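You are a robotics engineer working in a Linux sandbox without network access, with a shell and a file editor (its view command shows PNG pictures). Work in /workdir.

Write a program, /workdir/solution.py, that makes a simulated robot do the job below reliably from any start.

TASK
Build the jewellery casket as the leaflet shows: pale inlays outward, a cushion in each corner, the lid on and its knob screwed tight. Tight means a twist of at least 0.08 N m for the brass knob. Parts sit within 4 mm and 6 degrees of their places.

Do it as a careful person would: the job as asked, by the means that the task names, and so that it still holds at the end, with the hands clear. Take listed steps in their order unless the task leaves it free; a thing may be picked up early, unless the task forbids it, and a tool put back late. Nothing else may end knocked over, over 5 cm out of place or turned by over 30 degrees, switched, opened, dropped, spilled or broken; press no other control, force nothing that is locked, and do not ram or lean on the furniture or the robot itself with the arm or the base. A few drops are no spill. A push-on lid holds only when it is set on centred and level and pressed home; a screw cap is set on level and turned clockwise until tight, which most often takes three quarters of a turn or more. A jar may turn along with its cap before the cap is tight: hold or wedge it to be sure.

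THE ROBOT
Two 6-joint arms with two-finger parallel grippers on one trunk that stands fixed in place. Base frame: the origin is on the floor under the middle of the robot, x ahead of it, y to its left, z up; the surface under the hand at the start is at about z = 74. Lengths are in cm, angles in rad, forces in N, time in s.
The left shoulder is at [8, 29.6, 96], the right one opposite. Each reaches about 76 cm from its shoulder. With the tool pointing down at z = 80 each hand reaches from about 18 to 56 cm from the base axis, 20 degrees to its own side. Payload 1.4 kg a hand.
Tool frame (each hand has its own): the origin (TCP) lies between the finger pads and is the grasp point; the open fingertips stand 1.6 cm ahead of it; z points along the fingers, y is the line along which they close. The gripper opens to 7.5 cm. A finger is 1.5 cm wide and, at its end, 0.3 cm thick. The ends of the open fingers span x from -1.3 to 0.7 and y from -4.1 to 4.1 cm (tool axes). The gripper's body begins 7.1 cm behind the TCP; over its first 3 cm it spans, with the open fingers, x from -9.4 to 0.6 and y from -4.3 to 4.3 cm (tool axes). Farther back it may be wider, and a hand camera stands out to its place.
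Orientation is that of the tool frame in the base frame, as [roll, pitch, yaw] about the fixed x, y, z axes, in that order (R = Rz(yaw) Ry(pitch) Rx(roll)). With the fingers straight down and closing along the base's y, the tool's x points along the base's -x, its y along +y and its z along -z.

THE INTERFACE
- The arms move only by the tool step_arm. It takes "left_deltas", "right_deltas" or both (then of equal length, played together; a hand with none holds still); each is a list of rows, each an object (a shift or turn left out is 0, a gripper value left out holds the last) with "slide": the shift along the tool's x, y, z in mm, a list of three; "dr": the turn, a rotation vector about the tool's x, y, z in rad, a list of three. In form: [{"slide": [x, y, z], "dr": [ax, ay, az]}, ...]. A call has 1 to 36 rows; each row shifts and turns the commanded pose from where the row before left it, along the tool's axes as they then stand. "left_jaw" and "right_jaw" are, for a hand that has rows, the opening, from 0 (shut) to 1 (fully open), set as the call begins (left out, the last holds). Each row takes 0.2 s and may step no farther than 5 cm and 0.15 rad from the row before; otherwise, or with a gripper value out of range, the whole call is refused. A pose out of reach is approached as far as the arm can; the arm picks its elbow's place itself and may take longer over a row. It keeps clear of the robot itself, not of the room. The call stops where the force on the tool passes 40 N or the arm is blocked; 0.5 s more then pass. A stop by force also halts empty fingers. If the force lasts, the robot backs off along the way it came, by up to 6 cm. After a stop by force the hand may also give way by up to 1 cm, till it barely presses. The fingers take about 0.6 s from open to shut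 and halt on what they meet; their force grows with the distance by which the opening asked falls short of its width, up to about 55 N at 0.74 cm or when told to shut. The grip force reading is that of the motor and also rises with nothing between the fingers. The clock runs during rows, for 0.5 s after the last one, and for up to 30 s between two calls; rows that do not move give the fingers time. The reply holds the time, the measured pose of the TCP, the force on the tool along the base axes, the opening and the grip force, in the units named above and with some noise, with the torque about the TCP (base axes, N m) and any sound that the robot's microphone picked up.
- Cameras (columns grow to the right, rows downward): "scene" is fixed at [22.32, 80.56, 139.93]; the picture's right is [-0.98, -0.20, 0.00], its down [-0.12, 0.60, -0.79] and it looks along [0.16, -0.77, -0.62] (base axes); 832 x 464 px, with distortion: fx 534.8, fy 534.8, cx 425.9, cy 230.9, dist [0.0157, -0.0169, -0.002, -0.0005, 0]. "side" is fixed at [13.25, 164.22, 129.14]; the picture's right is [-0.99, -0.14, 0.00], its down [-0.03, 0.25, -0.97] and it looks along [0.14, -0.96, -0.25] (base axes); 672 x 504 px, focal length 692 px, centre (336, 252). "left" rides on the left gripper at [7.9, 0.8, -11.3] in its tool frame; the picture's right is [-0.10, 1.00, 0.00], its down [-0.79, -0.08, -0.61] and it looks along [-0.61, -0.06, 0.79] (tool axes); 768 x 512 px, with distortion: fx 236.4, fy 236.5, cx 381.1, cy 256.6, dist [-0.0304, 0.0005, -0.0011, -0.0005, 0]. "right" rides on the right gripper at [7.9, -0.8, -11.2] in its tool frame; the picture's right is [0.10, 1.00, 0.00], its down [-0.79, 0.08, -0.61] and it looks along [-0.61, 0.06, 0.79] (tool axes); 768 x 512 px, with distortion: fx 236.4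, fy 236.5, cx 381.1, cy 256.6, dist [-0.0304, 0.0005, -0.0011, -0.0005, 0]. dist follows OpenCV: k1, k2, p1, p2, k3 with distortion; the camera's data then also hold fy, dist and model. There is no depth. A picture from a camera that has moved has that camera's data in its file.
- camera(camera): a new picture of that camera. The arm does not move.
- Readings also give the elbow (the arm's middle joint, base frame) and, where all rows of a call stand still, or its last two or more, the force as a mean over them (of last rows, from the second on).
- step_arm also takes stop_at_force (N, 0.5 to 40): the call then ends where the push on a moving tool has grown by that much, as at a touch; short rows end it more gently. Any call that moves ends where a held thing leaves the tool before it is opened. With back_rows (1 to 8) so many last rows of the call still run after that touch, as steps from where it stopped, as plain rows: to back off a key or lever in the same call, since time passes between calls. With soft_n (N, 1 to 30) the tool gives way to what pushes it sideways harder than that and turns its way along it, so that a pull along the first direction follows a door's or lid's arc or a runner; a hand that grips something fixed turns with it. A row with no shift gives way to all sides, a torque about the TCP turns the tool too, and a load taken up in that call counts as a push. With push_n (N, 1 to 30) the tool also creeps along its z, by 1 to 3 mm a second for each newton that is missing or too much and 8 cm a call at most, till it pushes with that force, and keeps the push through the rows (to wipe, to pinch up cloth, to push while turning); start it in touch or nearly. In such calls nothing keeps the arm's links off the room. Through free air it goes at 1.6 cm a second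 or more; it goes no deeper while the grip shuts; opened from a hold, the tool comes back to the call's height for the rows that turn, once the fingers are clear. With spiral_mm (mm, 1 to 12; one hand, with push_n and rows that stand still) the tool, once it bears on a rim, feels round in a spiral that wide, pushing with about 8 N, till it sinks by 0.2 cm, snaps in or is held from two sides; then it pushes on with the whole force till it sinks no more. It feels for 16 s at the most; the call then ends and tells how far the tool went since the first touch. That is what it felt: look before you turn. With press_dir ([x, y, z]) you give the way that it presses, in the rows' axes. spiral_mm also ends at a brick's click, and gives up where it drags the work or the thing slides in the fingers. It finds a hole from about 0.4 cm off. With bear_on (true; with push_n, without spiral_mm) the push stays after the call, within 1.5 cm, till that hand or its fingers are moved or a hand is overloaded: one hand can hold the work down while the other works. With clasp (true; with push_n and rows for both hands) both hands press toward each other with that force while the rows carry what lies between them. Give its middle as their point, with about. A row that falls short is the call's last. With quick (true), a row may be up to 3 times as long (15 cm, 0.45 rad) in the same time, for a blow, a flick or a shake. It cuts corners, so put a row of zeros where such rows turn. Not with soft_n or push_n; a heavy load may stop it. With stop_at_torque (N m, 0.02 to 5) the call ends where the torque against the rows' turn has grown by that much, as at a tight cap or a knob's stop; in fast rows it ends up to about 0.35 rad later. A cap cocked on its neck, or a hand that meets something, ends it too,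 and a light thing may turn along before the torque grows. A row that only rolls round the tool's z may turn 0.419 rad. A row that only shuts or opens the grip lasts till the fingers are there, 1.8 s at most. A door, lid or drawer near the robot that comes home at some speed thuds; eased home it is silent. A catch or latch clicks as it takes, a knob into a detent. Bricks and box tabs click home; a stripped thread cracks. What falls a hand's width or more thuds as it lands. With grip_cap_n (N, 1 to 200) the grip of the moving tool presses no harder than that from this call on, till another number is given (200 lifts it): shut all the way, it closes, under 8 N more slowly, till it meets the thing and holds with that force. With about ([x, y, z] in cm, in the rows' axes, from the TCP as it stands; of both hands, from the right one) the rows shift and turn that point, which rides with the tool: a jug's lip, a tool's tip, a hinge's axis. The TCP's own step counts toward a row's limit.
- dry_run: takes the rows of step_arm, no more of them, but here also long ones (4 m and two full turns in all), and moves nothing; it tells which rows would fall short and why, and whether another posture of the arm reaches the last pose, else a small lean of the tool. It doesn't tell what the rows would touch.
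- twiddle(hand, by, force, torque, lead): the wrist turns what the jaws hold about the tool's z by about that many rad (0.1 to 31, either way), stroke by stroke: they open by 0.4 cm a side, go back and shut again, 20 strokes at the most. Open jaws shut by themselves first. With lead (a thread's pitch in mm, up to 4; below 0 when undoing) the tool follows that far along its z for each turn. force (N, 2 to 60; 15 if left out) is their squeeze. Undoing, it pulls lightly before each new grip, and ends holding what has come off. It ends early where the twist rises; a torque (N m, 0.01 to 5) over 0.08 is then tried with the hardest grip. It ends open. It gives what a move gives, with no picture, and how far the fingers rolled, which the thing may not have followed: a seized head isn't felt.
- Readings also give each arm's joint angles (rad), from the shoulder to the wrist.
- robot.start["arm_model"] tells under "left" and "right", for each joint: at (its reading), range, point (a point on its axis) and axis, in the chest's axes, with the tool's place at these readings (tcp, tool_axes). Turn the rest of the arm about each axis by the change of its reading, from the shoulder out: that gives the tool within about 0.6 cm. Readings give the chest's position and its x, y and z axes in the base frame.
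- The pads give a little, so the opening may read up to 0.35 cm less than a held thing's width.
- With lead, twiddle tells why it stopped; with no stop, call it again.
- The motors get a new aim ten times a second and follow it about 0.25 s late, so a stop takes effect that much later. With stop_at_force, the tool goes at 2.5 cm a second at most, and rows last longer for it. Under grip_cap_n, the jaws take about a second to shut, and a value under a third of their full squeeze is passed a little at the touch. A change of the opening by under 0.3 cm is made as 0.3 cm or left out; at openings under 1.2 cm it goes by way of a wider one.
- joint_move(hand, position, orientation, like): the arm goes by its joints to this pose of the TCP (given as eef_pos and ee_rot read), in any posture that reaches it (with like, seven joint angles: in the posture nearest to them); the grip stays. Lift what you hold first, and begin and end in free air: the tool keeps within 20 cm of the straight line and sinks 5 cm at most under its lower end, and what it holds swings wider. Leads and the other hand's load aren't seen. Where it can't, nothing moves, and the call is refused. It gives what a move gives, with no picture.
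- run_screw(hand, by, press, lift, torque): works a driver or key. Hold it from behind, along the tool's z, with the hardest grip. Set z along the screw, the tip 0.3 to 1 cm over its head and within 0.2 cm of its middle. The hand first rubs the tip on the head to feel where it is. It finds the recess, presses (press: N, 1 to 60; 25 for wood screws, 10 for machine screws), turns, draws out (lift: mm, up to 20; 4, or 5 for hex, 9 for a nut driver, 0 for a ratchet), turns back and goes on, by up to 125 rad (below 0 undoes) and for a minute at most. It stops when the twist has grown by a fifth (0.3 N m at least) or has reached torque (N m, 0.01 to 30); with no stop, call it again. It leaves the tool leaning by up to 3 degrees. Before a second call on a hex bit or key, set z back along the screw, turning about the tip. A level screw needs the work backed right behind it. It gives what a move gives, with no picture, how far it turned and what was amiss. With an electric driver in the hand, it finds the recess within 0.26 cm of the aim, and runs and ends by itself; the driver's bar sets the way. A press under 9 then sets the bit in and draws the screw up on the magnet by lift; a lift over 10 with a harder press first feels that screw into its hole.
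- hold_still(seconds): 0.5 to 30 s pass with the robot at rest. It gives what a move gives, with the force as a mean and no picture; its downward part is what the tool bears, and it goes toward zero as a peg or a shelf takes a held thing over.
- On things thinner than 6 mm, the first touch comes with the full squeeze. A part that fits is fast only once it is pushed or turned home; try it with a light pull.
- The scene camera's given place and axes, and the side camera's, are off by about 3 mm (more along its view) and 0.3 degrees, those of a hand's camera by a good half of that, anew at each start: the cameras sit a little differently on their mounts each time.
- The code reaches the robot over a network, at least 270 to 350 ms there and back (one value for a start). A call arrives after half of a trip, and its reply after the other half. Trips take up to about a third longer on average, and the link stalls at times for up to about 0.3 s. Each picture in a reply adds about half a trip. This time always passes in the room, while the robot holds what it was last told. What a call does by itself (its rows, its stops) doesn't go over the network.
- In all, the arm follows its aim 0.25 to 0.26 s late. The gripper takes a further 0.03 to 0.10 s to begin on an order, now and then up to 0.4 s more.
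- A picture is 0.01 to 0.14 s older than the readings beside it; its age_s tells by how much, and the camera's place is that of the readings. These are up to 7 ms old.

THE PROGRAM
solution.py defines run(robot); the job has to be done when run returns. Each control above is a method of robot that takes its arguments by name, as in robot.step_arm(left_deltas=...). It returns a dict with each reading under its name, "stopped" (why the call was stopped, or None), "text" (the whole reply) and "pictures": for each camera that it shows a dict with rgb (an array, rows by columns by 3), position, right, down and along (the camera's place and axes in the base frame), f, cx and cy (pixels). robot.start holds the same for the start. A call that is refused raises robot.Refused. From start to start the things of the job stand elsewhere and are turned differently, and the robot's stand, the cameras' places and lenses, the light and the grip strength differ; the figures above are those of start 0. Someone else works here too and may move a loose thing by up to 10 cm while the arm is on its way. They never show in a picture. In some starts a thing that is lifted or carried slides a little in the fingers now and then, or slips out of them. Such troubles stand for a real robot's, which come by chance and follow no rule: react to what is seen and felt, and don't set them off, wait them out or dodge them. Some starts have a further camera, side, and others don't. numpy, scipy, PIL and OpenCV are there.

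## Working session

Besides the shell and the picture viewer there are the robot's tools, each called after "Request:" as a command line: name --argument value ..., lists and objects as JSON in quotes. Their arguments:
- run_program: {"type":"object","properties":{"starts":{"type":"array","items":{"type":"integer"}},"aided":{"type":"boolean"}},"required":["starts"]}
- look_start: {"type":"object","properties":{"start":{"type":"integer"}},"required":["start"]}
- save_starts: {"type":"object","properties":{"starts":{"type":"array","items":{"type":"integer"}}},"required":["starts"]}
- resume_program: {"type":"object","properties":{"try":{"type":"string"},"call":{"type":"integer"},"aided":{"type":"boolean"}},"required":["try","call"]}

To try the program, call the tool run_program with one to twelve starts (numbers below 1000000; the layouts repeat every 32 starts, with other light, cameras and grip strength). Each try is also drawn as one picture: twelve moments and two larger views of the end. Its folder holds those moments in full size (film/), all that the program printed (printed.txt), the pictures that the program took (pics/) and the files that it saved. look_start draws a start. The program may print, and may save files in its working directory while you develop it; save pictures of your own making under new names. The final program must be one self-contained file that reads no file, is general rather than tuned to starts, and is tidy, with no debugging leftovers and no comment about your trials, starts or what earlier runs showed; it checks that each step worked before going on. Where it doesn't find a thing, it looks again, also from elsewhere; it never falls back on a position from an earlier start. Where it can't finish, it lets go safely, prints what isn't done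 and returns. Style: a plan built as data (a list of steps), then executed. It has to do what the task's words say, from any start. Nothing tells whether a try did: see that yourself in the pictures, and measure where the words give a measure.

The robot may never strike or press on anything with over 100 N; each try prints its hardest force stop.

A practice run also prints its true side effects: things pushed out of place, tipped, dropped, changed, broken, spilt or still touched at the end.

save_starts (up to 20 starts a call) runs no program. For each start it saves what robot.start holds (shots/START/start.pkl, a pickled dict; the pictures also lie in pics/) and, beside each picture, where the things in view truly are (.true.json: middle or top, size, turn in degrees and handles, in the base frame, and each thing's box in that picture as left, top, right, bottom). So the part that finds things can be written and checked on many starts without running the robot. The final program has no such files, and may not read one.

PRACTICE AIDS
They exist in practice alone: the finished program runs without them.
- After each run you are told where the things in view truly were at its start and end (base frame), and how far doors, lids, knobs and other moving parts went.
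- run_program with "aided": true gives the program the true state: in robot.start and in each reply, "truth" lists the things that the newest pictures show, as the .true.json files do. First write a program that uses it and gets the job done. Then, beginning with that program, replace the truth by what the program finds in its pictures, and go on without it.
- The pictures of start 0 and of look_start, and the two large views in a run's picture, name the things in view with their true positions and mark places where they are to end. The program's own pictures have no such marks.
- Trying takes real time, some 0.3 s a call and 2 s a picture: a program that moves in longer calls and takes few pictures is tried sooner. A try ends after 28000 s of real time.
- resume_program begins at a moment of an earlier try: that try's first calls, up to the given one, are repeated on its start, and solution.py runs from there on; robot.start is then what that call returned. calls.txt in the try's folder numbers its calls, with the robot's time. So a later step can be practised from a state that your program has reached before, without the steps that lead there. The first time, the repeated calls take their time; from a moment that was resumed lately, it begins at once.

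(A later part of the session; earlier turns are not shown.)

```bash
cd /workdir; cat src/plan.py src/work.py src/job.py
```

```text
from dataclasses import dataclass
from scipy.optimize import linear_sum_assignment
from hand import *

# ---------------------------------------------------------------- the kinds of parts


@dataclass
class Kind:
    """How one kind of part is held and where it goes."""
    shape: Shape
    seats: list       # its places in the bench frame
    turns: int        # in how many ways, turned about z, it sits alike
    pinches: list     # tool poses in its own frame
    width: float      # between the fingers
    opening: float    # of the fingers as they come and go
    gates: list       # height above the seat at which it enters, the parts that take it there, and where
    force: float = 200
    thin: bool = False


def pinches(places, yaws, pitches, pad=(0, 0, 1.0)):
    """Tool poses that bring a point of the pads to those places, leant about the closing line."""
    return [frame(place, downward(yaw * DEG, pitch * DEG)) @ frame(-np.array(pad))
            for place in places for yaw in yaws for pitch in pitches]


def board(shape, seats, turns, offsets, depth, host, *more_gates):
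    """A panel or divider: pinched by its faces near the top and let down into grooves at both ends."""
    thick, long, tall = shape.bounds[1]
    return Kind(shape, [frame((x, y, FLOOR_Z), rz(yaw * DEG)) for x, y, yaw in seats], turns,
                pinches([(0, y, tall - depth) for y in offsets], (-90, 90), range(-30, 41, 10)), 2 * thick,
                2 * thick + 1.6, [(PANEL_TALL, host, [(0, -long), (0, long)]), *more_gates], thin=True)


PAD = frame(1.0 * Z)
SQUARE, ROUND = range(0, 360, 90), range(0, 360, 30)
KINDS = {
    'post': Kind(POST, [frame((a * HOLE_X, b * HOLE_Y, FLOOR_Z - TENON_TALL), rz(k * np.pi / 2))
                        for k, (a, b) in enumerate(CORNERS)], 1,
                 pinches([(POST_TALL - 2.2) * Z], SQUARE, range(-30, 41, 5))
                 + pinches([(POST_TALL - 1.6) * Z], SQUARE, [*range(-135, -40, 10), *range(45, 136, 10)], (0, 0, 1.45)),
                 2 * POST_HALF, 3.3, [(TENON_TALL, None, [])]),
    'long panel': board(LONG_PANEL, [(HOLE_X, 0, 180), (-HOLE_X, 0, 0)], 1, (-4, 0, 4), 1.3, 'post'),
    'short panel': board(SHORT_PANEL, [(0, -HOLE_Y, 90), (0, HOLE_Y, -90)], 1, (-2, 0, 2), 1.3, 'post'),
    'long divider': board(LONG_DIVIDER, [(0, 0, 0)], 2, (-4.4, 0, 4.4), 0.9, 'short panel'),
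    'cross divider': board(CROSS_DIVIDER, [(0, -SLOT_Y, 90), (0, SLOT_Y, 90)], 2, (-2.6, -1.5, 1.5, 2.6), 0.8,
                           'long panel', (DIVIDER_TALL, 'long divider', [(0, 0)])),
    'cushion': Kind(CUSHION, [frame((a * 2.65, b * 5.17, FLOOR_Z)) for a, b in CORNERS], 4,
                    pinches([(CUSHION_TALL - 0.6) * Z], SQUARE, range(-30, 41, 10), (0, 0, 1.35)),
                    4.3, 6.2, [(2.9, None, [])], force=8),
    'lid': Kind(LID, [frame((RIM_Z - LID_PLUG) * Z)], 2,
                [H for pitch in range(0, 41, 5) for H in
                 pinches([(LID_TOP + 0.1 + 0.004 * pitch) * Z], ROUND, [pitch], (min(0.025 * pitch, 0.5), 0, 1.6))],
                0.44, 2.0, [(LID_PLUG, 'post', [(a * HOLE_X, b * HOLE_Y) for a, b in CORNERS])]),
    'knob': Kind(KNOB, [frame((RIM_Z - LID_PLUG + LID_TOP) * Z)], 12,
                 pinches([1.85 * Z], ROUND, range(0, 41, 10), (0, 0, 1.1)),
                 2.4, 3.8, [(STUD_TOP - LID_TOP, 'lid', [(0, 0)])], force=20),
}

# ---------------------------------------------------------------- choosing hand, pinch and place


@dataclass
class Move:
    """A hand takes a body by a pinch to a target: a seat if final, else a spot to take it anew from."""
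    hand: Hand
    body: Body
    grasp: int
    target: np.ndarray
    final: bool

    @property
    def pinch(self):
        return KINDS[self.body.name].pinches[self.grasp]


def strain(hand, T):
    """How near to its limits the arm is with the tool at T; infinite beyond them."""
    q = hand.joints_for(T, np.zeros(6), 2)
    spare = np.minimum(q - hand.chain.limits[:, 0], hand.chain.limits[:, 1] - q)
    spare[2] = q[2] - 0.33
    if spare.min() < 0.07:
        return np.inf
    return ((0.12 / spare) ** 2).sum() + max(0, 2.5 - body_distance(hand.chain.forward(q))) ** 2 / 2


def leant(hand, T, pivot, angle):
    """A board at T, leant toward the arm about the line along it through a point of its own."""
    away = np.sign(T[:2, 0] @ (T[:2, 3] - hand.chain.base[:2]))
    return T @ frame(pivot, ry(-away * angle)) @ frame(-pivot)


def stance(hand, kind, T, pinch, heights, pivot):
    """The least lean at which the hand has the part so high above T, and the strain at it."""
    for lean in np.arange(0, 29 if kind.thin else 1, 2) * DEG:
        tool = leant(hand, T, pivot, lean) @ pinch
        if hand.chain.inverse(tool)[2] > -0.4:
            total = strain(hand, shifted(tool, max(heights) * Z))
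            if total < (2.2 if kind.thin else 12):
                return lean, total + strain(hand, shifted(tool, min(heights) * Z))
    return 0, np.inf


def ratings(hands, body, T, final=False):
    """For each hand and pinch, how awkward it is to hold the body at T."""
    world, kind = hands[0].world, KINDS[body.name]
    others, own = world.cloud(T[:3, 3], [body]), apply(T, body.shape.P)
    heights = (kind.gates[0][0] * (body.name == 'cushion'), kind.gates[0][0] + 0.8) if final else (0, 1.5)
    costs = np.full((len(hands), len(kind.pinches)), np.inf)
    for j, pinch in enumerate(kind.pinches):
        tool = shifted(T @ pinch, (heights[0] + 0.7 * (heights[0] > 0)) * Z)
        if tool[2, 2] > -0.45:
            continue
        for i, hand in enumerate(hands):
            lean, cost = stance(hand, kind, T, pinch, heights, np.zeros(3) if final else pinch[:3, 3])
            costs[i, j] = cost + lean / DEG * (0.8 if final else 0.3)
        if np.isfinite(costs[:, j]).any():
            room, above = world.room(tool, kind.width, kind.opening - 0.7 * final, others)
            room = min(room, world.room(tool, kind.opening, kind.opening, own)[0] + 0.2 * (body.name != 'cushion'))
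            aside = np.abs((pinch @ PAD)[1, 3]) * kind.thin
            looking_away = ramp(tool[:2, 0] @ (world.S[:2, 3] - tool[:2, 3]), 0, 20)
            costs[:, j] += (6 * (1 + tool[2, 2]) + 0.15 * aside + 1.5 * looking_away + (0.5 / room) ** 2
                            if room > 0.15 and above > 0.1 else np.inf)
    return costs


def free_spots(world, body):
    """Poses on bare felt, apart from each other, where a part can be set down."""
    P = apply(world.S, grid(np.arange(MAT_X[0] + 3.5, MAT_X[1] - 3, 1.), np.arange(-32, 18, 1.), (MAT_Z,)))
    cloud = world.cloud(world.S[:3, 3], [body], 60)
    cloud = cloud[cloud[:, 2] > MAT_Z + 0.3]
    clear = np.array([(np.linalg.norm(cloud[:, :2] - p[:2], axis=1) - 0.3 * (cloud[:, 2] - MAT_Z)).min() for p in P])
    clear[(ground(world.S, P) != MAT_Z) | (np.linalg.norm(P[:, :2] - np.array(LID_REST[:2]) - world.S[:2, 3], axis=1) < 9)] = 0
    worth = np.where(clear > body.shape.bounds[1, 0] + 1.2, np.minimum(clear, 4.5), -99) - 0.06 * np.hypot(P[:, 0] - 38, P[:, 1])
    spots = []
    while worth.max() > -50 and len(spots) < 3:
        spots.append((P[worth.argmax()], clear[worth.argmax()]))
        worth[np.linalg.norm(P - spots[-1][0], axis=1) < 9] = -99
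    return spots


def detour(hands, body, picking, placing):
    """The first leg of the best way to a seat by way of one or two new holds, or None."""
    spots = free_spots(hands[0].world, body)
    standing = [frame(p, rz(yaw * DEG)) for p, _ in spots for yaw in range(0, 360 if body.name == 'post' else 90, 45)]
    lying = [frame(p + POST_HALF * Z, rz(yaw * DEG) @ ry(np.pi / 2) @ rz(roll * DEG)) @ frame(-3.5 * Z)
             for p, clear in spots if clear > 3.6 and not upright(body.T) for yaw in range(0, 360, 45) for roll in SQUARE]
    goals = [(costs, 0) for costs in placing]
    for poses in (standing, lying if body.name == 'post' else []):
        stops = [ratings(hands, body, T) for T in poses]
        goals = [(costs, min((costs + goal).min() + rest for goal, rest in goals)) for costs in stops]
        totals = np.array([picking + costs + rest for costs, rest in goals])
        if np.isfinite(totals).any():
            k, i, j = np.unravel_index(totals.argmin(), totals.shape)
            return Move(hands[i], body, j, poses[k], False)
    return None


def free_seats(world, name):
    """The seats of that kind that are still empty, the farthest first."""
    seats = [world.S @ seat for seat in KINDS[name].seats]
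    return sorted((T for T in seats if all(apart(T, b.seat)[0] > 1 for b in world.fitted(name))), key=lambda T: -T[0, 3])


def choose(hands, name):
    """The next move for a part of that name, or None if none of those known can be brought nearer its seat."""
    world, kind = hands[0].world, KINDS[name]
    bodies = world.loose(name)
    if not bodies:
        return None
    seats = [[T @ frame(R=rz(2 * np.pi * k / kind.turns)) for k in range(kind.turns)] for T in free_seats(world, name)]
    picking = np.array([ratings(hands, body, body.T) for body in bodies])
    for costs, body in zip(picking, bodies):
        for hand, j in body.barred:
            costs[hands.index(hand), j] = np.inf
    placing = np.array([[ratings(hands, bodies[0], T, True) for T in turned_ways] for turned_ways in seats])
    totals = placing[:, None] + picking[None, :, None]
    best = totals.min((2, 3, 4))
    stuck = np.isinf(picking).all((1, 2))
    for s, b in zip(*linear_sum_assignment(np.minimum(best, 25) + 25 * stuck)):
        note('choose', name, s, b, best)  # dev
        if best[s, b] < 25:
            k, i, j = np.unravel_index(totals[s, b].argmin(), totals[s, b].shape)
            return Move(hands[i], bodies[b], j, seats[s][k], True)
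        move = None if stuck[b] or kind.thin else detour(hands, bodies[b], picking[b], placing[s])
        if move:
            return move
    return None
from plan import *

# ---------------------------------------------------------------- taking and placing parts

# Where to aim, in cm from the seat as it is seen, on one attempt after another.
JITTER = 0.065 * np.array([(0, 0), (0, 0), (1, 0), (-1, 0), (0, 1), (0, -1), (1, 1), (-1, -1), (1, -1), (-1, 1),
                           (2, 0), (-2, 0), (0, 2), (0, -2)])


def fit_in_place(body, views, bodies, sigma, prior=None):
    """Fits a part that should be at rest close to a known pose; gives how well the views bear it out."""
    align(body, views, bodies, [body], sigma, (6, 3, 2), prior)
    return merit(body, views, bodies)


def inspect(hand, body):
    """Looks at a part from close by, and puts its pose right."""
    world, before = hand.world, body.T
    view = hand.look()
    if body.name in ('post', 'cushion', 'knob'):
        refine(body, [view], world.bodies)
    else:
        body.merit = fit_in_place(body, [view], world.bodies, [0.1, 0.1, 0.01, 0.002, 0.03 * (body.name != 'lid'), 0.02] + np.full(6, 1e-3))
    note('inspect', body.name, body.merit, body.margin, twist(before, body.T) * MM, body=body)  # dev
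    if body.merit < 0.02:
        world.bodies.remove(body)
        raise Trouble(f'the {body.name} is not where it was seen')
    distance, angle = apart(before, body.T)
    if distance > 1.2 or angle > 0.3 and body.name != 'knob':
        raise Trouble(f'the {body.name} lies otherwise than it seemed')


def fit_held(hand, view, pinch, sigma):
    """Finds how the held part lies in the hand; sigma is along and about the tool's axes at the pads."""
    body, pad = hand.held, pinch @ PAD
    R = pad[:3, :3]
    root = np.block([[R, np.cross(pad[:3, 3], R.T).T], [np.zeros((3, 3)), R]]) * sigma
    body.T = view.tool @ hand.grip
    worth = fit_in_place(body, [view], hand.world.bodies, root)
    grip = inv(view.tool) @ body.T
    note('held', worth, twist(hand.grip @ pad, grip @ pad) * MM, 'pad', twist(PAD, grip @ pad) * MM, body=body)  # dev
    hand.grip = grip
    return worth


def pick(hand, body, pinch):
    """Takes a part and lifts it clear."""
    kind = KINDS[body.name]

    def goal():
        lean, cost = stance(hand, kind, body.T, pinch, (0, 1.5), pinch[:3, 3])
        if np.isinf(cost):
            raise Trouble(f'the {body.name} is out of reach that way')
        return leant(hand, body.T, (pinch @ PAD)[:3, 3], lean) @ pinch

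    hand.commands(hand.route(goal()))
    hand.travel(hand.raised(goal()), jaw=kind.opening)
    inspect(hand, body)
    top = apply(body.T, body.shape.P)[:, 2].max()
    hand.go(hand.raised(goal(), top + 0.5), step=1.2)
    inspect(hand, body)
    T = goal()
    hand.go(T, step=0.8)
    hand.nudge(T, within=0.08, landing=False)
    hand.look()
    pad = inv(hand.tool) @ body.T @ pinch @ PAD
    hand.set_jaw(0, kind.force)
    if not kind.width - 0.45 - 0.5 * (body.name == 'cushion') < hand.gap < kind.width + 0.6:
        hand.set_jaw(kind.opening)
        raise Trouble(f'the fingers did not close on the {body.name}')
    squared = frame(pad[:3, 3] * (1, 0, 1), ry(np.arctan2(pad[0, 2], pad[2, 2])))
    hand.hold(body, squared @ inv(pinch @ PAD))
    hand.go(shifted(hand.tool, 1.5 * Z), step=0.5, free=False)
    hand.rise()
    fit_held(hand, hand.look(), pinch, [0.06, 0.15, 0.04, 0.01, 0.006, 0.015])


def aim(hand, seat, level, view):
    """The seat as the parts that take the held one at that level truly stand."""
    world, gates = hand.world, KINDS[hand.held.name].gates
    _, name, points = ([gates[0]] + [gate for gate in gates if gate[0] > level - 0.4])[-1]
    if not name:
        return seat
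    points, shifts = apply(seat, np.c_[points, np.full(len(points), gates[0][0])]), []
    for point in points:
        host = min(world.fitted(name), key=lambda b: np.linalg.norm(b.middle() - point))
        if view.sure:
            fit_in_place(host, [view], world.bodies, [0.03, 0.03, 0.005, 0.003, 0.003, 0.1 / host.shape.bounds[1, 1] / 4], host.T)
        shifts.append(apply(host.T @ inv(host.seat), point) - point)
    arms, shifts = (points - points.mean(0)) * (1, 1, 0), np.array(shifts) * (1, 1, 0)
    turn = np.cross(arms, shifts)[:, 2].sum() / ((arms ** 2).sum() + 1e-6)
    note('aim', name, shifts[:, :2].ravel() * 10, turn / DEG)  # dev
    return twisted(seat, np.r_[shifts.mean(0), 0, 0, turn])


def height(hand, seat):
    """How far the highest end of the held part's lower edge is above the seat."""
    ends = hand.held.shape.bounds[1, 1] * np.array([-Y, Y])
    return apply(hand.tool @ hand.grip, ends)[:, 2].max() - seat[2, 3]


def sink(hand, seat):
    """Lowers the held part into its seat for as long as it follows; gives the height at which it stays."""
    for _ in range(8):
        level = max(height(hand, seat) - 1.6, -0.45)
        hand.go(shifted(seat, level * Z) @ inv(hand.grip), step=0.3, free=False)
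        note('sink', level, height(hand, seat), hand.force)  # dev
        if level < -0.4 or height(hand, seat) > level + 0.5:
            break
    hand.look(learn=False)
    return hand.held.T[2, 3] - seat[2, 3]


def insert(hand, seat, pinch):
    """Feels the held part into its seat."""
    kind = KINDS[hand.held.name]
    level, length = kind.gates[0][0], hand.held.shape.bounds[1, 1]
    hand.travel(shifted(seat, (level + 1.3) * Z) @ inv(hand.grip))
    target = aim(hand, seat, level, hand.look())
    for jitter in JITTER:
        J = hand.chain.jacobian(hand.q, hand.grip[:3, 3])
        entry = shifted(target, np.r_[jitter, level])
        hand.go(shifted(entry, 0.45 * J[:3, 1] / J[2, 1]) @ inv(hand.grip), step=0.4)
        for within in (0.04, 0.03):
            target = aim(hand, seat, level, hand.look())
            entry = shifted(target, np.r_[jitter, level])
            hand.nudge(entry, hand.grip, within, length)
        hand.land(height(hand, entry) + 0.6)
        hand.look(learn=False)
        note('landed', jitter * 10, 'read', height(hand, entry) * 10, 'seen', twist(entry, hand.held.T) * MM, body=hand.held)  # dev
        if hand.held.T[2, 3] < entry[2, 3] - 0.2:
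            level = sink(hand, target)
            note('sunk', level * 10, twist(target, hand.held.T) * MM, body=hand.held)  # dev
            if level < 0.12:
                return
        hand.go(shifted(hand.tool, 0.7 * Z), step=0.3)
    raise Trouble(f'the {hand.held.name} does not go in')


def lower(hand, T):
    """Brings the held part down to a pose that needs no feeling for."""
    hand.travel(shifted(T, 1.5 * Z) @ inv(hand.grip))
    hand.look()
    hand.go(shifted(T, 0.4 * Z) @ inv(hand.grip), step=0.4)
    hand.nudge(T, hand.grip, 0.06)
    hand.land(height(hand, T) + 0.1)


def place(move):
    """Puts the held part at its target, lets go, and checks that it stays there."""
    hand, body, target = move.hand, move.body, move.target
    kind = KINDS[body.name]
    if not move.final:
        lower(hand, shifted(target, -0.1 * Z))
    elif body.name == 'cushion':
        tool = target @ inv(hand.grip)
        lower(hand, shifted(target, (RIM_Z - 0.1 - apply(tool, hand_corners(hand.gap))[:, 2].min()) * Z))
    else:
        insert(hand, target, move.pinch)
    hand.let_go(kind.opening - 0.7 * move.final)
    hand.rise(SAFE_Z + 0.5)
    body.T = target
    worth = fit_in_place(body, [hand.look()], hand.world.bodies, [0.15, 0.15, 0.02, 0.005, 0.005, 0.05])
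    note('left', body.name, worth, twist(target, body.T) * MM, body=body)  # dev
    if move.final:
        body.seat = target
from work import *

# ---------------------------------------------------------------- the job

# The leaflet's steps in their order: which part, and how many of it.
PLAN = [('post', 4), ('long panel', 2), ('short panel', 2), ('long divider', 1), ('cross divider', 2),
        ('cushion', 4), ('lid', 1), ('knob', 1)]
STREWN = {'cushion': 4, 'knob': 1, 'post': 4}
# Where each hand looks over its side of the bench from: x, y from the base, z, yaw and pitch.
LOOKOUTS = ((-14, 22, 98, 0, 0), (-9, 24, 93, -75, 0), (-14, 4, 94, 15, 10), (-6, 2, 92, -60, 5))


class Job:
    def __init__(self, robot):
        self.robot, self.world, self.hands, self.busy = robot, None, [], []

    def begin(self):
        """Finds the bench and everything on it."""
        S = find_bench(View(self.robot.start['pictures']['scene']))
        self.world = World(S)
        self.hands = [Hand(self.robot, side, self.world) for side in ('left', 'right')]
        self.busy = list(self.hands)
        views = self.survey()
        self.world.bodies.append(find_leaflet(S, views, self.world.bodies))
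        self.search(views)

    def use(self, hand):
        """Gets every other hand out of the way."""
        for other in self.busy:
            if other is not hand:
                other.travel(frame((27, other.sense * 47, 100), downward(other.sense * 0.3)), 88)
        self.busy = [hand] if hand else []

    def survey(self):
        """Pictures of the whole bench, from the fixed camera and from both hands."""
        world = self.world
        self.use(None)
        scene = View(self.robot.camera(camera='scene')['pictures']['scene'])
        firm = [b for b in world.bodies if b.firm]
        align(scene, [scene], world.bodies, firm, [1, 1, 1, 0.01, 0.01, 0.01], (10, 6, 3, 2))
        note('scene', view=scene)  # dev
        views = [scene]
        for hand in self.hands[::-1]:
            self.use(hand)
            for x, y, z, yaw, pitch in LOOKOUTS:
                place = (np.clip(world.S[0, 3] + x, 30, 44), world.S[1, 3] + hand.sense * y, z)
                hand.travel(hand.raised(frame(place, downward(hand.sense * yaw * DEG, pitch * DEG))), 88)
                views.append(hand.look())
        return [view for view in views if view is scene or view.sure]

    def search(self, views):
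        """Looks in the views for the strewn parts whose places are not known."""
        world = self.world
        for name, count in STREWN.items():
            missing = count - sum(b.name == name for b in world.bodies)
            if missing:
                world.bodies += find_loose(world.S, views, world.bodies, name, KINDS[name].shape, missing)

    def fit(self, name):
        """Brings one part of that name into its seat."""
        for _ in range(8):
            checkpoint(self, name)  # dev
            move = choose(self.hands, name)
            note('move', move.hand.side, move.body.middle(), move.target[:3, 3], move.final, 'tool', Rotation.from_matrix((move.target @ move.pinch)[:3, :3] @ DOWN).as_euler('xyz') / DEG)  # dev
            self.use(move.hand)
            try:
                pick(move.hand, move.body, move.pinch)
            except Trouble as trouble:
                note('TROUBLE', trouble)  # dev
                if move.hand.held or move.body not in self.world.bodies:
                    raise
                if isinstance(trouble, Unreachable):
                    move.body.barred.append((move.hand, move.grasp))
                move.hand.rise()
                continue
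            place(move)
            if move.final:
                return


def run(robot):
    robot = Spy(robot)  # dev
    job = Job(robot)
    try:
        if not restore(job, robot):
            job.begin()
        for name, count in PLAN:
            while len(job.world.fitted(name)) < count:
                job.fit(name)
    finally:
        robot.save()
```

```bash
cd /workdir; cat src/find.py; cat dev/nt.sh dev/show.py t8.py
```

```text
from itertools import islice, product
from see import *

# ---------------------------------------------------------------- finding things


def kit_as_laid_out(S):
    """The bench at S with the panels and dividers in their rack and the lid on its rest."""
    names = ('long panel',) * 2 + ('short panel',) * 2 + ('long divider',) + ('cross divider',) * 2
    racked = [Body(name, shape, S @ frame((RACK_X - k * RACK_PITCH, RACK_Y, MAT_Z)), True)
              for k, (name, shape) in enumerate(zip(names, RACKED))]
    return [Body('bench', BENCH, S, True), *racked, Body('lid', LID, S @ frame(LID_REST), True)]


def find_bench(view):
    """The bench frame as a fixed camera sees it, or None."""
    ground = np.c_[grid(np.arange(-26, 18, 1.5), np.arange(-42, 43, 1.5))]
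    length, mat, _, _ = cast(kit_as_laid_out(np.eye(4)), 1e3 * Z, np.c_[ground, np.full(len(ground), MAT_Z - 1e3)])
    P = np.c_[ground, 1e3 + length * (MAT_Z - 1e3)]
    want = np.stack([np.select([mat == FELT, mat == TABLE], [1, -1], -0.3),
                     np.select([mat == VELVET, mat == WALNUT], [6, -3], 0)], 1)
    maps = cv2.GaussianBlur(felt_and_velvet(view), (0, 0), 2)
    maps = np.pad(maps[1:-1, 1:-1], ((1, 1), (1, 1), (0, 0))).astype(np.float32)

    def pose(x):
        return frame((x[0], x[1], 0), rz(x[2]))

    def score(x):
        return (view.sample(view.project(apply(pose(x), P))[None], maps)[0] * want).sum()

    best = max(grid(np.arange(30, 72, 2.5), np.arange(-25, 26, 2.5), (-0.15, 0, 0.15)), key=score)
    for step in (1, 0.5, 0.2):
        best = max(best + grid(*[np.arange(-2, 3) * step * unit_ for unit_ in (1, 1, 0.04)]), key=score)
    bodies = kit_as_laid_out(pose(best))
    view.T = view.told
    share, count = align(view, [view], bodies, bodies, [1, 1, 1, 0.01, 0.01, 0.01], (10, 6, 3, 2))
    S = view.told @ inv(view.T) @ pose(best)
    eye = view.told[:3, 3]
    centre = eye + (apply(S, MAT_Z * Z) - eye) * (MAT_Z - eye[2]) / (apply(S, MAT_Z * Z) - eye)[2]
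    return pose((*centre[:2], heading(S))) if share > 0.45 and count > 200 else None


def ramp(x, zero, one):
    return np.clip((x - zero) / (one - zero), 0, 1)


def ground(S, P):
    """Height of the table, the mat or the casket's base under points."""
    x, y, _ = apply(inv(S), P).T
    on_mat = (x > MAT_X[0]) & (x < MAT_X[1]) & (np.abs(y) < MAT_Y)
    return np.select([(np.abs(x) < 7.2) & (np.abs(y) < 9.6), on_mat], [FLOOR_Z, MAT_Z], TABLE_Z)


def clues(view, bodies):
    """At half size: how far each pixel speaks for an unknown post, cushion, knob or paper, and its known depth."""
    h, w = view.h // 2, view.w // 2
    uv = grid(np.arange(h), np.arange(w))[:, ::-1] * 2 + 0.5
    free = ~view.mask[:2 * h:2, :2 * w:2]
    depth, mat = np.zeros((h, w), np.float32), np.full((h, w), UNKNOWN)
    depth[free], hit, _, normal = cast(bodies, view.T[:3, 3], view.rays(uv[free.ravel()]))
    mat[free] = np.where(np.isin(hit, (BEECH, MAPLE)) & (normal[:, 2] < 0.5) | (hit == STEEL), WALNUT, hit)
    level = np.log(cv2.resize(view.rgb[:2 * h, :2 * w], (w, h), interpolation=cv2.INTER_AREA) + 8.)
    if (mat == FELT).sum() < 200:
        return np.zeros((h, w, 5), np.float32)
    level -= np.median(level[mat == FELT], 0)
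    red, yellow, light = level[..., 0] - level[..., 1], level[..., 1] - level[..., 2], level.mean(2)

    def near(*materials):
        return cv2.dilate(np.isin(mat, materials).astype(np.uint8), np.ones((3, 3)))

    velvet = ramp(red - yellow, 0.6, 0.9)
    dark = np.maximum(ramp(light - 1.5 * red, -0.45, -0.85), 1 - near(TABLE, BEECH, MAPLE, PAPER, UNKNOWN))
    brass = ramp(yellow - 0.8 * red + 0.15 * np.minimum(light + 0.3, 0), 0.03, 0.2) * ramp(red, 0.05, 0.15)
    walnut = ramp(red, 0.1, 0.22) * ramp(red + yellow, 0.1, 0.25) * (1 - velvet) * dark
    walnut *= 1 - brass * ramp(light, -0.8, -0.4)
    paper = ramp(yellow + red, 0.2, 0.08) * ramp(red, 0.05, 0.1) * ramp(light, -0.6, -0.3)
    maps = [match * (1 - near(material)) * (1 - 0.3 * near(PAPER, UNKNOWN)) - (1 - match) * doubt for match, material, doubt
            in ((walnut, WALNUT, 1), (velvet, VELVET, 1), (brass, BRASS, 0.4), (paper, UNKNOWN, 1))]
    return np.dstack([*maps, depth]).astype(np.float32)


def support(sights, P, kind):
    """From -1 to 1: how well the views agree that the points are filled by that kind of thing."""
    flat, total, weight = P.reshape(-1, 3), 0, 0.8
    for view, maps in sights:
        C = apply(inv(view.T), flat)
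        u, v = np.round((view.pixels(C).T - 0.5) / 2).astype(int)
        inside = (u >= 0) & (v >= 0) & (u < maps.shape[1]) & (v < maps.shape[0]) & (np.abs(C[:, 0]) < 2 * C[:, 2])
        found = maps[v * inside, u * inside]
        seen = inside & (found[:, -1] > C[:, 2] - 0.3)
        total, weight = total + found[:, kind] * seen, weight + seen * np.maximum(np.abs(found[:, kind]), 0.3)
    return (total / weight).reshape(P.shape[:-1])


def find_leaflet(S, views, bodies):
    """The leaflet, where its lower part shows as paper against the table."""
    sights = [(view, clues(view, bodies)) for view in views]
    sheet = grid((0,), np.arange(-20, 21, 2.), (0.4, 1, 2, 4, 7, 10))

    def pose(x):
        return S @ frame((x[0], x[1], TABLE_Z), rz(x[2]) @ ry(LEAFLET_LEAN))

    def best_of(options):
        return options[support(sights, np.array([apply(pose(x), points) for x in options]), 3).dot(weight).argmax()]

    around = np.vstack([grid((0,), (-23, -22, 22, 23), (0.4, 1, 2, 4, 7, 10)),
                        grid((-1, -2), np.arange(-20, 21, 2.), (0,)) @ ry(LEAFLET_LEAN)])
    points, weight = np.vstack([sheet, around]), np.r_[np.ones(len(sheet)), -np.ones(len(around))]
    best = best_of(grid(np.arange(13, 28, 1.), np.arange(-21, 22, 3.), np.arange(-0.4, 0.41, 0.05)))
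    for step in (1, 0.4):
        best = best_of(best + grid(*[np.arange(-3, 4) * step * scale for scale in (0.6, 1.2, 0.03)]))
    return Body('leaflet', LEAFLET, pose(best))


def candidates(S, sights, bodies, name):
    """Yields the likeliest poses of unknown things of that name, each with a score."""
    cell, heights = 0.3, np.arange(0.8, 6, 0.7)
    xs, ys = np.arange(max(TABLE_EDGE - 1, 16.6 - S[0, 3]), 24, cell), np.arange(-48, 48, cell)
    P = apply(S, grid(xs, ys, (0,)))
    P[:, 2] = ground(S, P)
    P, layers = P.reshape(len(xs), len(ys), 3), {}

    def filled(points, least=-1):
        """For each place on the ground, the mean support at these points about it."""
        total = 0
        for x, y, z in points:
            k = np.abs(heights - z).argmin()
            if k not in layers:
                layer = support(sights, P + heights[k] * Z, ('post', 'cushion', 'knob').index(name))
                for leaflet in (b for b in bodies if b.name == 'leaflet'):
                    behind, along, _ = np.moveaxis(apply(inv(leaflet.T), P + heights[k] * Z), -1, 0)
                    layer[(behind > -0.5) & (np.abs(along) < 21)] = -0.3
                layers[k] = np.pad(cv2.blur(layer.astype(np.float32), (3, 3)), 16)
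            i, j = 16 + round(x / cell), 16 + round(y / cell)
            total = total + layers[k][i:i + len(xs), j:j + len(ys)].clip(least)
        return total / len(points)

    if name == 'post':
        poses = [np.eye(4)] + [frame(z * Z, rz(yaw) @ ry(tilt * DEG)) @ frame(-3.3 * Z)
                               for z, tilt in ((POST_HALF, 90), (1.9, 90), (2.5, 60))
                               for yaw in np.arange(12 if tilt == 90 else 24) * np.pi / 12]
        core, around = grid((0,), (0,), (1.5, 2.5, 3.5, 4.5, 5.5)), grid((0,), (-1.9, 1.9), (1.5, 3.5, 5.5))
        scores = [np.minimum(filled(apply(T, core[:3])), filled(apply(T, core[2:]))) - 0.1 * (T[2, 3] > 1 or T[2, 2] > 0.1)
                  - filled(np.vstack([apply(T, around), apply(T, around @ rz(np.pi / 2))[3:]]), 0) for T in poses]
        scores[0] += 0.2
    else:
        inner, outer, levels = (1.5, 3.6, (0.8, 2.2)) if name == 'cushion' else (0.8, 2.4, (1.5, 2.2))
        poses = [np.eye(4)]
        scores = [filled(turned([(r, z) for r in (inner / 2, inner) for z in levels])[::5])
                  - filled(turned([(outer, z) for z in levels])[::4], 0)]
    scores = np.array([cv2.GaussianBlur(score, (0, 0), 1) for score in scores]) * (xs > TABLE_EDGE + 0.3)[:, None]
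    while scores.max() > 0.05:
        k, i, j = np.unravel_index(scores.argmax(), scores.shape)
        yield frame(P[i, j], S[:3, :3]) @ poses[k], scores.max()
        reach = {'post': 3.4 if k else 2, 'cushion': 3.8, 'knob': 2.5}[name]
        scores[:, np.linalg.norm(P - P[i, j], axis=2) < reach] = 0


def overlaps(body, others):
    """Whether the core of a body would lie inside, or right against, any of the others."""
    bounds = body.shape.bounds
    core = apply(body.T, bounds.mean(0) + grid(*[(-0.3, 0, 0.3)] * 3) * np.maximum(bounds[1] - bounds[0], 2.4))
    return any((b.shape.material(apply(inv(b.T), core)) != AIR).mean() > 0.2 for b in others)


def upright(T):
    return T[2, 2] > 0.9


def resting_poses(S, body):
    """The ways that a thing which was only roughly found may lie."""
    T = body.T
    if body.name == 'post' and not upright(T):
        middle = frame(3.3 * Z)
        ends = [T, T @ frame(6.6 * Z, rx(np.pi))][:1 + (T[2, 2] < 0.3)]
        return [end @ middle @ frame(R=rx(a)) @ inv(middle) for end in ends for a in (-0.1, 0, 0.1)]
    if body.name == 'knob':
        return [T]
    rim = apply(T, turned([(3.2, 0)]))
    fall = ((ground(S, rim).mean() - ground(S, rim))[:, None] * (rim - T[:3, 3])).sum(0)
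    leans = [T]
    if body.name == 'cushion' and fall.any():
        leans.append(frame(np.r_[T[:2, 3], 74.8], expm(0.4 * unit(np.cross(Z, fall))) @ T[:3, :3]))
    return [lean @ frame(R=rz(a)) for lean in leans for a in np.arange(5) * np.pi / 10]


def turn_by_grooves(post, views, bodies):
    """Turns a post about its axis by quarters till its grooves are where the views have uneven faces."""
    across, votes = (-0.66, 0.66, -0.24, 0, 0.24), np.zeros(4)
    others = [b for b in bodies if b is not post]
    patches = [(grid((-POST_HALF,), across, np.arange(2, 5.8, 0.6)), -X), (grid((-0.74, -0.66), across, (POST_TALL,)), Z)]
    for k, view, (patch, normal) in product(range(4), views, patches):
        T, eye = post.T @ frame(R=rz(k * np.pi / 2)), view.T[:3, 3]
        P = apply(T, patch)
        facing = unit(eye - P.mean(0)) @ T[:3, :3] @ normal
        if facing > 0.3 and view.shows(P).all() and (cast(others, eye, P - eye)[0] > 1).all():
            uv, rim = view.project(P), np.abs(patch[:, 1]) > 0.5
            tones = tone(view.sample(uv[None])[0])
            middle = [tones[patch[:, 1] == a].mean(0) - tones[rim].mean(0) for a in across[2:]]
            size = np.linalg.norm(uv[patch[:, 1] == across[0]] - uv[patch[:, 1] == across[1]], axis=1).mean()
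            votes[k] += ramp(size, 3, 15) * facing * (ramp(np.linalg.norm(middle, axis=1).mean(), 0.02, 0.25) - 0.25)
    k = (votes + np.roll(votes, -1)).argmax()
    post.T, post.margin = post.T @ frame(R=rz(k * np.pi / 2)), np.abs(votes[:2] - votes[2:]).min()


def refine(body, views, bodies, starts=None, span=0.3):
    """Fits a strewn thing to the views, from the best of some poses and of shifts within a span."""
    views = [view for view in views if view.shows(apply(body.T, grid(*body.shape.bounds.T))).any()]
    sigma = {'post': [0.4, 0.4, 0.03, 0.004, 0.004, 0.3] if upright(body.T) else [0.3, 0.3, 0.5, 0.12, 0.12, 0.05],
             'cushion': [0.5, 0.5, 0.3, 0.2, 0.2, 0.3], 'knob': [0.4, 0.4, 0.03, 0.02, 0.02, 0.01]}[body.name]
    shifts, tried = grid(*[np.arange(-span, span + 0.01, 0.15)] * 2, (0,)), []
    for body.T in starts or [body.T]:
        scores, _ = agreement(body, views, bodies, shifts)
        tried.append((scores.max(), shifted(body.T, shifts[scores.argmax()])))
    fits = []
    for _, body.T in sorted(tried, key=lambda fit: -fit[0])[:1 if upright(body.T) and body.name != 'cushion' else 3]:
        align(body, views, bodies, [body], sigma, (5, 3, 2))
        fits.append((agreement(body, views, bodies)[0], body.T))
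    body.T = max(fits, key=lambda fit: fit[0])[1]
    if body.name == 'post':
        turn_by_grooves(body, views, bodies)
        align(body, views, bodies, [body], sigma, (2,))
    body.merit = merit(body, views, bodies)


def find_loose(S, views, bodies, name, shape, count):
    """Up to so many things of that name that the views show and that are not among the bodies yet."""
    sights, found = [(view, clues(view, bodies)) for view in views], []
    for T, score in islice(candidates(S, sights, bodies, name), 2 * count + 3):
        body = Body(name, shape, T)
        if score < 0.1 or len(found) >= count and score + 0.8 < found[count - 1][0]:
            break
        known = bodies + [b for _, b in found]
        refine(body, views, known + [body], resting_poses(S, body), 1.35)
        note('candidate', name, score, body.merit, body.margin, apply(inv(S), body.middle()), body.T[2, 2], overlaps(body, known))  # dev
        if body.merit > 0.04 and not overlaps(body, known):
            found = sorted(found + [(score + 2.5 * body.merit, body)], key=lambda f: -f[0])
    return [body for _, body in found[:count]]
#!/bin/bash
# nt.sh run [from] [to] : notes without the routine lines
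awk -v a=${2:-0} -v b=${3:-99999} '{c=$1; gsub(/[][]/,"",c)} /^\[[0-9]+\] /{n=c+0} n>=a && n<=b' /workdir/runs/$1/notes.txt | grep -E '^\[[0-9]+\] ' | grep -vE "${V:-follow|look |candidate|choose|slipped}" | sed -E 's/ +/ /g; s/\[ /[/g; s/ \]/]/g' | cut -c1-${W:-170}
"""show.py run call[:cm] ... : crops about the body noted at these calls, with its fitted edges."""
from data import *
from plan import KINDS
def shown(L,call,cm=9,W=330,which=-1,edges=True):
    c,a,k=[n for n in L['notes'] if n[0]==call and 'pose' in n[2]][which]
    v=[v for v in L['views'] if v.k['shot']==k['of_shot']][0]; b=Body(k['name'],KINDS[k['name']].shape,k['pose']); P=b.middle()
    im=crop(v,P,cm,W,.6); C=apply(inv(v.T),P); s=W/(cm*v.f[0]/C[2]); c0=v.project(P); im2=im.copy()
    for p in v.project(visible_edges(v,[b,Body('g',Shape([box(300,300,(0,70),TABLE)]),np.eye(4))],[b],.3)[0]): cv2.circle(im2,tuple(np.round(((p-c0)*s+W/2)*16).astype(int)),14,(255,255,0),-1,cv2.LINE_AA,4)
    cv2.putText(im,f'{call} {a[0]}',(3,14),0,.5,(255,255,255)); return im,im2
if __name__=='__main__':
    want=[[float(x) for x in a.split(':')] for a in sys.argv[2:]]; L=load_run(sys.argv[1],lambda c:any(-3<c-w[0]<=0 for w in want))
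    ims=[shown(L,int(w[0]),*w[1:2]) for w in want]; out=[]
    for i in range(0,len(ims),4):
        g=ims[i:i+4]; pad=[g[0][0]*0]*(4-len(g))*(len(ims)>4); out+=[x[0] for x in g]+pad+[x[1] for x in g]+pad
    tile(out,min(4,len(ims)))
from t6 import *
def replay(d,side='left'):
    L=pickle.load(open(f'runs/{d}/log.pkl','rb')); r=R(0); r.start=L['start']; a=Arm(r,side); T=a.chain.forward(a.q); out=[]; c=a.q
    for i,(n,k,rep) in enumerate(L['log'],1):
        if n=='step_arm' and side+'_deltas' in k:
            for row in k[side+'_deltas']: T=moved(T,np.r_[np.array(row['slide'])/10,row['dr']])
            q0,c0=a.q,c; a.take(rep); c=a.chain.inverse(T); out.append((i,len(k[side+'_deltas']),q0,c0,a.q,c,rep['time_s']))
    return L,out
if __name__=='__main__':
    L,out=replay('013_start0'); N=[o for o in out if o[1]==1 and not any(k for k in L['log'][o[0]-1][1] if 'jaw' in k)]
    ims=[]
    for j in(0,3,4,5):
        g=np.array([(c-q0)[j] for i,n,q0,c0,q,c,t in N])*1e3; m=np.array([(q-q0)[j] for i,n,q0,c0,q,c,t in N])*1e3; dc=np.array([(c-c0)[j] for i,n,q0,c0,q,c,t in N])*1e3
        ims.append(scatter(g,m,abs(dc),f'j{j+1}: move over gap asked; step',660,400))
    tile(ims,2)
    for o in out:
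        if 59<=o[0]<=87: print(o[0],o[1],'gap',((o[5]-o[2])*1e3).round(1),'move',((o[4]-o[2])*1e3).round(1))
```

```bash
cd /workdir; V='follow|candidate|choose|slipped|jaw' dev/nt.sh 013_start0 55 170 | head -70; python t8.py; cat dev/rig.py | head -80
```

```text
[56] look left 0.91 699 [-0.04 0.28 -0.56 0.08 -0.04 0.04]
[56] held 0.311 [-0.41 0.2 -0.07 0.22 -0.04 -0.15] pad [-0.38 0.2 -0.27 0.22 0.04 -0.15]
[59] look left 0.92 246 [0.71 1.2 -0.38 0.25 -0.05 0.03]
[62] look left 0.92 221 [0.32 0.11 0.18 0.05 -0.07 -0.01]
[74] nudged [0.67 0.81 1.52 1.24 0.95 0.63 2.39 2.31 2.18 1.97 0.45 1.95]
[75] look left 0.92 207 [0.38 0.54 -0.6 0.01 0. 0.06]
[87] nudged [1.17 0.76 0.99 0.58 2.43 2.2 0.93 0.72 1.72 0.63 0.59 0.58]
[89] look left 0.92 206 [0.16 0.01 0.83 -0.06 0.02 0.04]
[89] landed [0. 0.] read -1.985 seen [-0.45 0.48 -1.21 0.12 0.41 0.09]
[94] look left 0.9 205 [-0.09 0.32 -0. -0.05 0.12 0.04]
[106] nudged [1.91 1.77 3.52 3.18 2.94 2.55 2.3 1.88 1.19 1.01 2.49 2.26]
[107] look left 0.91 194 [0.28 -0.16 0.12 -0.05 -0.03 -0.01]
[117] nudged [2.52 2.4 1.27 1.59 1.03 0.91 0.69 0.61 0.61 0.52 0.1]
[119] look left 0.9 202 [-0.04 -0.2 0.45 0.07 -0.02 -0.]
[119] landed [0. 0.] read -1.834 seen [-0.67 0.33 -1.45 0.11 0.35 -0.02]
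[124] look left 0.92 228 [-0.25 -0.02 -0. 0.06 -0.01 -0.02]
[124] nudged [0.18]
[125] look left 0.92 227 [-0.01 -0.07 -0.1 -0. 0.02 -0.01]
[125] nudged [0.23]
[127] look left 0.91 202 [0.19 -0.06 0.56 0.01 -0.06 0.02]
[127] landed [0.65 0.] read -2.091 seen [-0.72 0.15 -1.62 0.28 0.52 -0.02]
[132] look left 0.91 206 [0.17 -0.16 -0.67 0.07 -0.01 -0.06]
[143] nudged [0.66 0.97 1.41 1.25 0.56 0.84 0.92 2.9 1.79 0.86 0.42 0.2]
[144] look left 0.91 209 [-0.31 0.12 0.66 0.02 0.06 0.05]
[156] nudged [0.82 1.6 0.81 0.74 0.74 0.72 0.6 0.56 0.52 0.43 0.43 0.45]
[158] look left 0.91 199 [0.64 -0.5 0.41 -0.13 -0.12 -0.09]
[158] landed [-0.65 0.] read -4.155 seen [-0.17 -0.07 -3.78 0.28 0.17 -0.13]
[160] sink -0.45 -0.129 [4.7 -4.1 6.7]
[161] look left 0.85 156 [0.69 -0.68 0.31 -0.23 0.1 -0.05]
[161] sunk -1.039 [-0.86 -0.57 -1.04 -0.28 0.58 0.01]
[166] look left 0.85 269 [0.16 -0.31 0.43 -0.04 0.16 -0.16]
[166] left post 0.262 [-0.02 -0.46 -0.01 0. -0.01 0.1]
[166] CHECKPOINT post
[166] move left [40.92 25.28 78.22] [51.08 17.54 75.45] True tool [0. 0. -89.65]
[170] look left 0.9 625 [0.2 0.5 -0.33 -0.03 0.06 0.11]
[170] inspect post 0.374 0.642 [0.45 -0.16 -0.05 -0.05 -0.02 -1.08]
61 5 gap [  8.6  29.7  -4.6 -23.2 -14.3  -7. ] move [  4.6  21.9  -1.  -14.2  -3.8  -0.7]
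63 1 gap [  4.   -5.1  -2.5 -14.4 -15.7 -12.6] move [ 0.7 -1.6  0.7 -4.9 -0.1 -1.5]
64 1 gap [  3.3  -5.1  -2.5  13.9 -18.1 -11.1] move [-0.1 -0.3  0.4 -3.4  0.3 -1.9]
65 1 gap [  3.4  -5.1  -2.5  21.8 -21.   -9.2] move [ 0.1 -0.   0.3  0.6 -3.8  0.3]
66 1 gap [  3.3  -5.1  -2.5  25.1 -17.2  -9.5] move [-0.1  0.4 -0.4  8.2  0.1  0.2]
67 1 gap [  3.5  -5.1  -2.5 -15.5 -17.3  14. ] move [ 0.  -0.   0.2 -1.9 -1.4  1.7]
68 1 gap [  3.5  -5.1  -2.5 -15.1  17.   13.5] move [  0.1  -0.2   0.3 -10.5   3.9   0.8]
69 1 gap [ 3.3 -5.1 -2.5 19.4 13.1 12.8] move [0.2 0.3 0.7 0.2 2.4 2.1]
70 1 gap [  3.1  -5.1  -2.5  26.2  10.7 -14.4] move [ 0.4 -1.   1.5 -0.6  0.7 -2.6]
71 1 gap [  2.7  -5.1  -2.5  33.4 -16.9 -13.1] move [-0.3  0.5  4.5 11.1 -2.4 -3.1]
72 1 gap [  3.1  -5.1  -2.5 -18.6 -14.6  14.8] move [ 0.3  0.2 -0.2 -5.4  0.1  0.4]
73 1 gap [  2.8  -5.1  -2.5 -14.4 -14.7  16.6] move [ -0.2  -1.9   5.  -11.9  -0.3   3.9]
74 1 gap [  2.9  -5.1  -2.5  18.  -14.4  12.8] move [0.2 0.5 0.8 0.7 0.6 0.3]
76 1 gap [  2.8  -4.4  -3.4  19.5 -19.8  12.5] move [ 0.1 -0.1  5.8  2.8 -1.3  0. ]
77 1 gap [  2.7  -5.1  -2.5  16.7 -22.4  12.4] move [ 0.3  0.9  0.3  2.7 -2.5  1.8]
78 1 gap [  2.3  -5.1  -2.5 -15.2 -22.2  10.7] move [-0.1 -0.1 -0.1 -1.2 -1.4 -1.1]
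79 1 gap [  2.4  -5.1  -2.5 -15.5 -22.1  11.8] move [  0.   -1.3   1.  -11.1  -3.6  -0.1]
80 1 gap [  2.4  -5.1  -2.5  19.4  17.5 -13.4] move [ 0.4 -0.2  0.5  0.1  3.1 -2.8]
81 1 gap [  2.   -5.1  -2.5  26.1  16.6 -10.6] move [-0.5  0.4 -0.  11.3  3.9  1. ]
82 1 gap [  2.5  -5.1  -2.5 -15.5 -16.6 -11.6] move [ 0.7  0.5 -1.2  0.2 -3.5 -0.8]
83 1 gap [  1.8  -5.1  -2.5 -17.8 -13.1 -10.8] move [-0.5 -0.6  0.9 -9.5 -0.2  0.4]
84 1 gap [  2.3  -5.1  -2.5  17.3 -12.9 -11.3] move [ 0.5  0.2 -0.3  4.4  0.5 -0.1]
85 1 gap [  1.8  -5.1  -2.5  14.9 -13.4 -11.2] move [ 0.  -0.2 -0.   0.1 -0.  -0. ]
86 1 gap [  1.8  -5.1  -2.5  16.5 -13.4 -11.2] move [ 0.2 -0.4  0.9 -0.6  0.  -0. ]
87 1 gap [  1.6  -5.1  -2.5  18.8 -13.4 -11.2] move [-0.5  0.3 -0.6  1.2 -0.3  0. ]
from dbg import *
class Spy:
    """Logs every call."""
    def __init__(s,robot): s._r=robot; s.start=robot.start; s.Refused=robot.Refused; s.log=[]
    def __getattr__(s,n):
        f=getattr(s._r,n)
        def g(**k):
            r=f(**k); s.log.append((n,k,r)); return r
        return g
def notes(r): return [l for l in r['text'].split('\n') if not l.startswith(('time_s','left','right','chest'))]
class Rig:
    def __init__(s,robot,base):
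        s.robot=Spy(robot); s.arm={h:Arm(s.robot,h) for h in('left','right')}; s.B=kit_bodies(*base); s.S=s.B[0].T; s.held={}; s.n=0
        s.mount={h:inv(a.chain.forward(a.q))@View(robot.start['pictures'][h]).told for h,a in s.arm.items()}
    def go(s,h,*Ts,step=1.5,ease=True,quiet=False,**k):
        a=s.arm[h]; T=a.tool; q=a.q; cs=[]; slack=a.slack; Ws=[]
        for G in Ts: Ws+=between(T,G,step); T=G
        P=([a.tool]+Ws)[-2]
        if apart(P,T)[0]>.5 or apart(P,T)[1]>.03: Ws[-1:]=[twisted(P,twist(P,T)*f) for f in (.7,.92,1)]
        way=np.zeros(6)
        for W in Ws:
            d=a.joints_for(W,slack)-q; n=a.joints_for(W,np.clip(slack+d/BACKLASH,-1,1)); slack=np.clip(slack+(n-q)/BACKLASH,-1,1)
            assert n[2]>.25 and (n>a.chain.limits[:,0]+.03).all() and (n<a.chain.limits[:,1]-.03).all(),n
            way=np.clip(way+(n-q)/.002,-1,1); cs.append(n+a.lead(n,way)); q=n
        r=a.send(cs+([cs[-1],q+a.lead(q,.5*way)] if ease else []),**k)
        if not quiet: print('go',h,'err',twist(Ts[-1],a.tool),'gap',((a.command-a.q)*1e3).round(),'F',a.force,r['stopped'],notes(r))
        assert not r['stopped']
    def still(s,h,n=3,**k):
        a=s.arm[h]; r=a.send([a.command]*n,**k); print('still',k,a.tool[:3,3],'jaw',a.gap,a.squeeze,'F',a.force,r['stopped'],notes(r))
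    def look(s,h):
        a=s.arm[h]; v=View(s.robot.camera(camera=h)['pictures'][h]); m=s.mount[h]; q=a.chain.inverse(v.told@inv(m)); late=(q-a.q)*1e3; a.slack=np.clip(a.slack+(q-a.q)/BACKLASH,-1,1); a.q=q; v.mask_gripper(m,a.gap); v.T=a.tool@m; T0=a.tool; n=len(a.calibration.sights)
        if h in s.held: s.held[h][0].T=a.tool@s.held[h][1]
        fixed=[b for b in s.B if all(b is not x[0] for x in s.held.values())]
        if not n: aim_roughly(v,s.B)
        r=align(v,[v],s.B,fixed,[1,1,1,.1,.1,.1],(24,12,6,3,2) if n<4 else (8,4,2))
        if r[0]>.5: a.calibration.learn(a.q,a.slack,v.T@inv(m))
        print('look',h,round(float(r[0]),2),int(r[1]),twist(T0,a.tool)*[10,10,10,57,57,57],'late',late.round(1)); v.tool=v.T@inv(m); return v
    def fit_held(s,h,v,sigma,name=None):
        b,G=s.held[h]; b.T=v.tool@G; r=align(b,[v],s.B,[b],sigma,(6,3,2)); G2=inv(v.tool)@b.T
        print('held',round(float(r[0]),2),int(r[1]),'moved (tool axes)',twist(G,G2)); s.held[h]=(b,G2); s.snap(v,b,name)
    def snap(s,v,b,name=None,w=160):
        s.n+=1; cv2.imwrite(f'z{s.n:02d}_{name or ""}.png',zoom(v,s.B,[b,s.B[0]],apply(b.T,(0,0,2)),w,mask=False))
    def jac(s,h,G):
        a=s.arm[h]; J=a.chain.jacobian(a.q); J[:3]+=np.cross(J[3:].T,(a.tool@G)[:3,3]-a.tool[:3,3]).T; return J
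    def nudge(s,h,goal,G,tol=.03,tries=14,dz=None,arm=0):
        """dz: height of the plane below goal at which the shoulder's arc is to meet the goal's x,y"""
        a=s.arm[h]; use=[0,3,4,5]; es=[]
        for i in range(tries):
            e=twist(a.tool@G,goal); J=s.jac(h,G)
            if dz is not None: e[:2]-=J[:2,1]/J[2,1]*(e[2]-dz)
            es.append(round(float(np.hypot(*e[:2]))*10,2)); assert es[-1]<12
            if np.hypot(*e[:2])<tol and abs(e[5])*arm<tol*.7: break
            W=np.array([1/.01,1/.01,1/.3,1/.02,1/.02,max(50,arm*100)]); d=np.zeros(6)
            d[use]=np.linalg.lstsq(np.vstack([J[:,use]*W[:,None],np.diag([1/.002,1/.01,1/.01,1/.01])]),np.r_[e*W,0,0,0,0],rcond=None)[0]
            c=a.command.copy(); lead=a.lead(a.q,np.sign(d)); g=c-a.q; play=(np.sign(d)-a.slack)*BACKLASH*(1,0,0,0,1,1)
            for j in range(6):
                if abs(d[j])>.0007: c[j]=a.q[j]+d[j]*.9+play[j]*.5+(g[j] if g[j]/lead[j]>.85 else .85*lead[j])
                elif j not in use: c[j]=a.q[j]+a.lead(a.q,0)[j]
            a.send([c])
        print('  nudged',es,e)
    def save(s): pickle.dump(dict(log=s.robot.log,start=s.robot.start),open('log.pkl','wb'))
```

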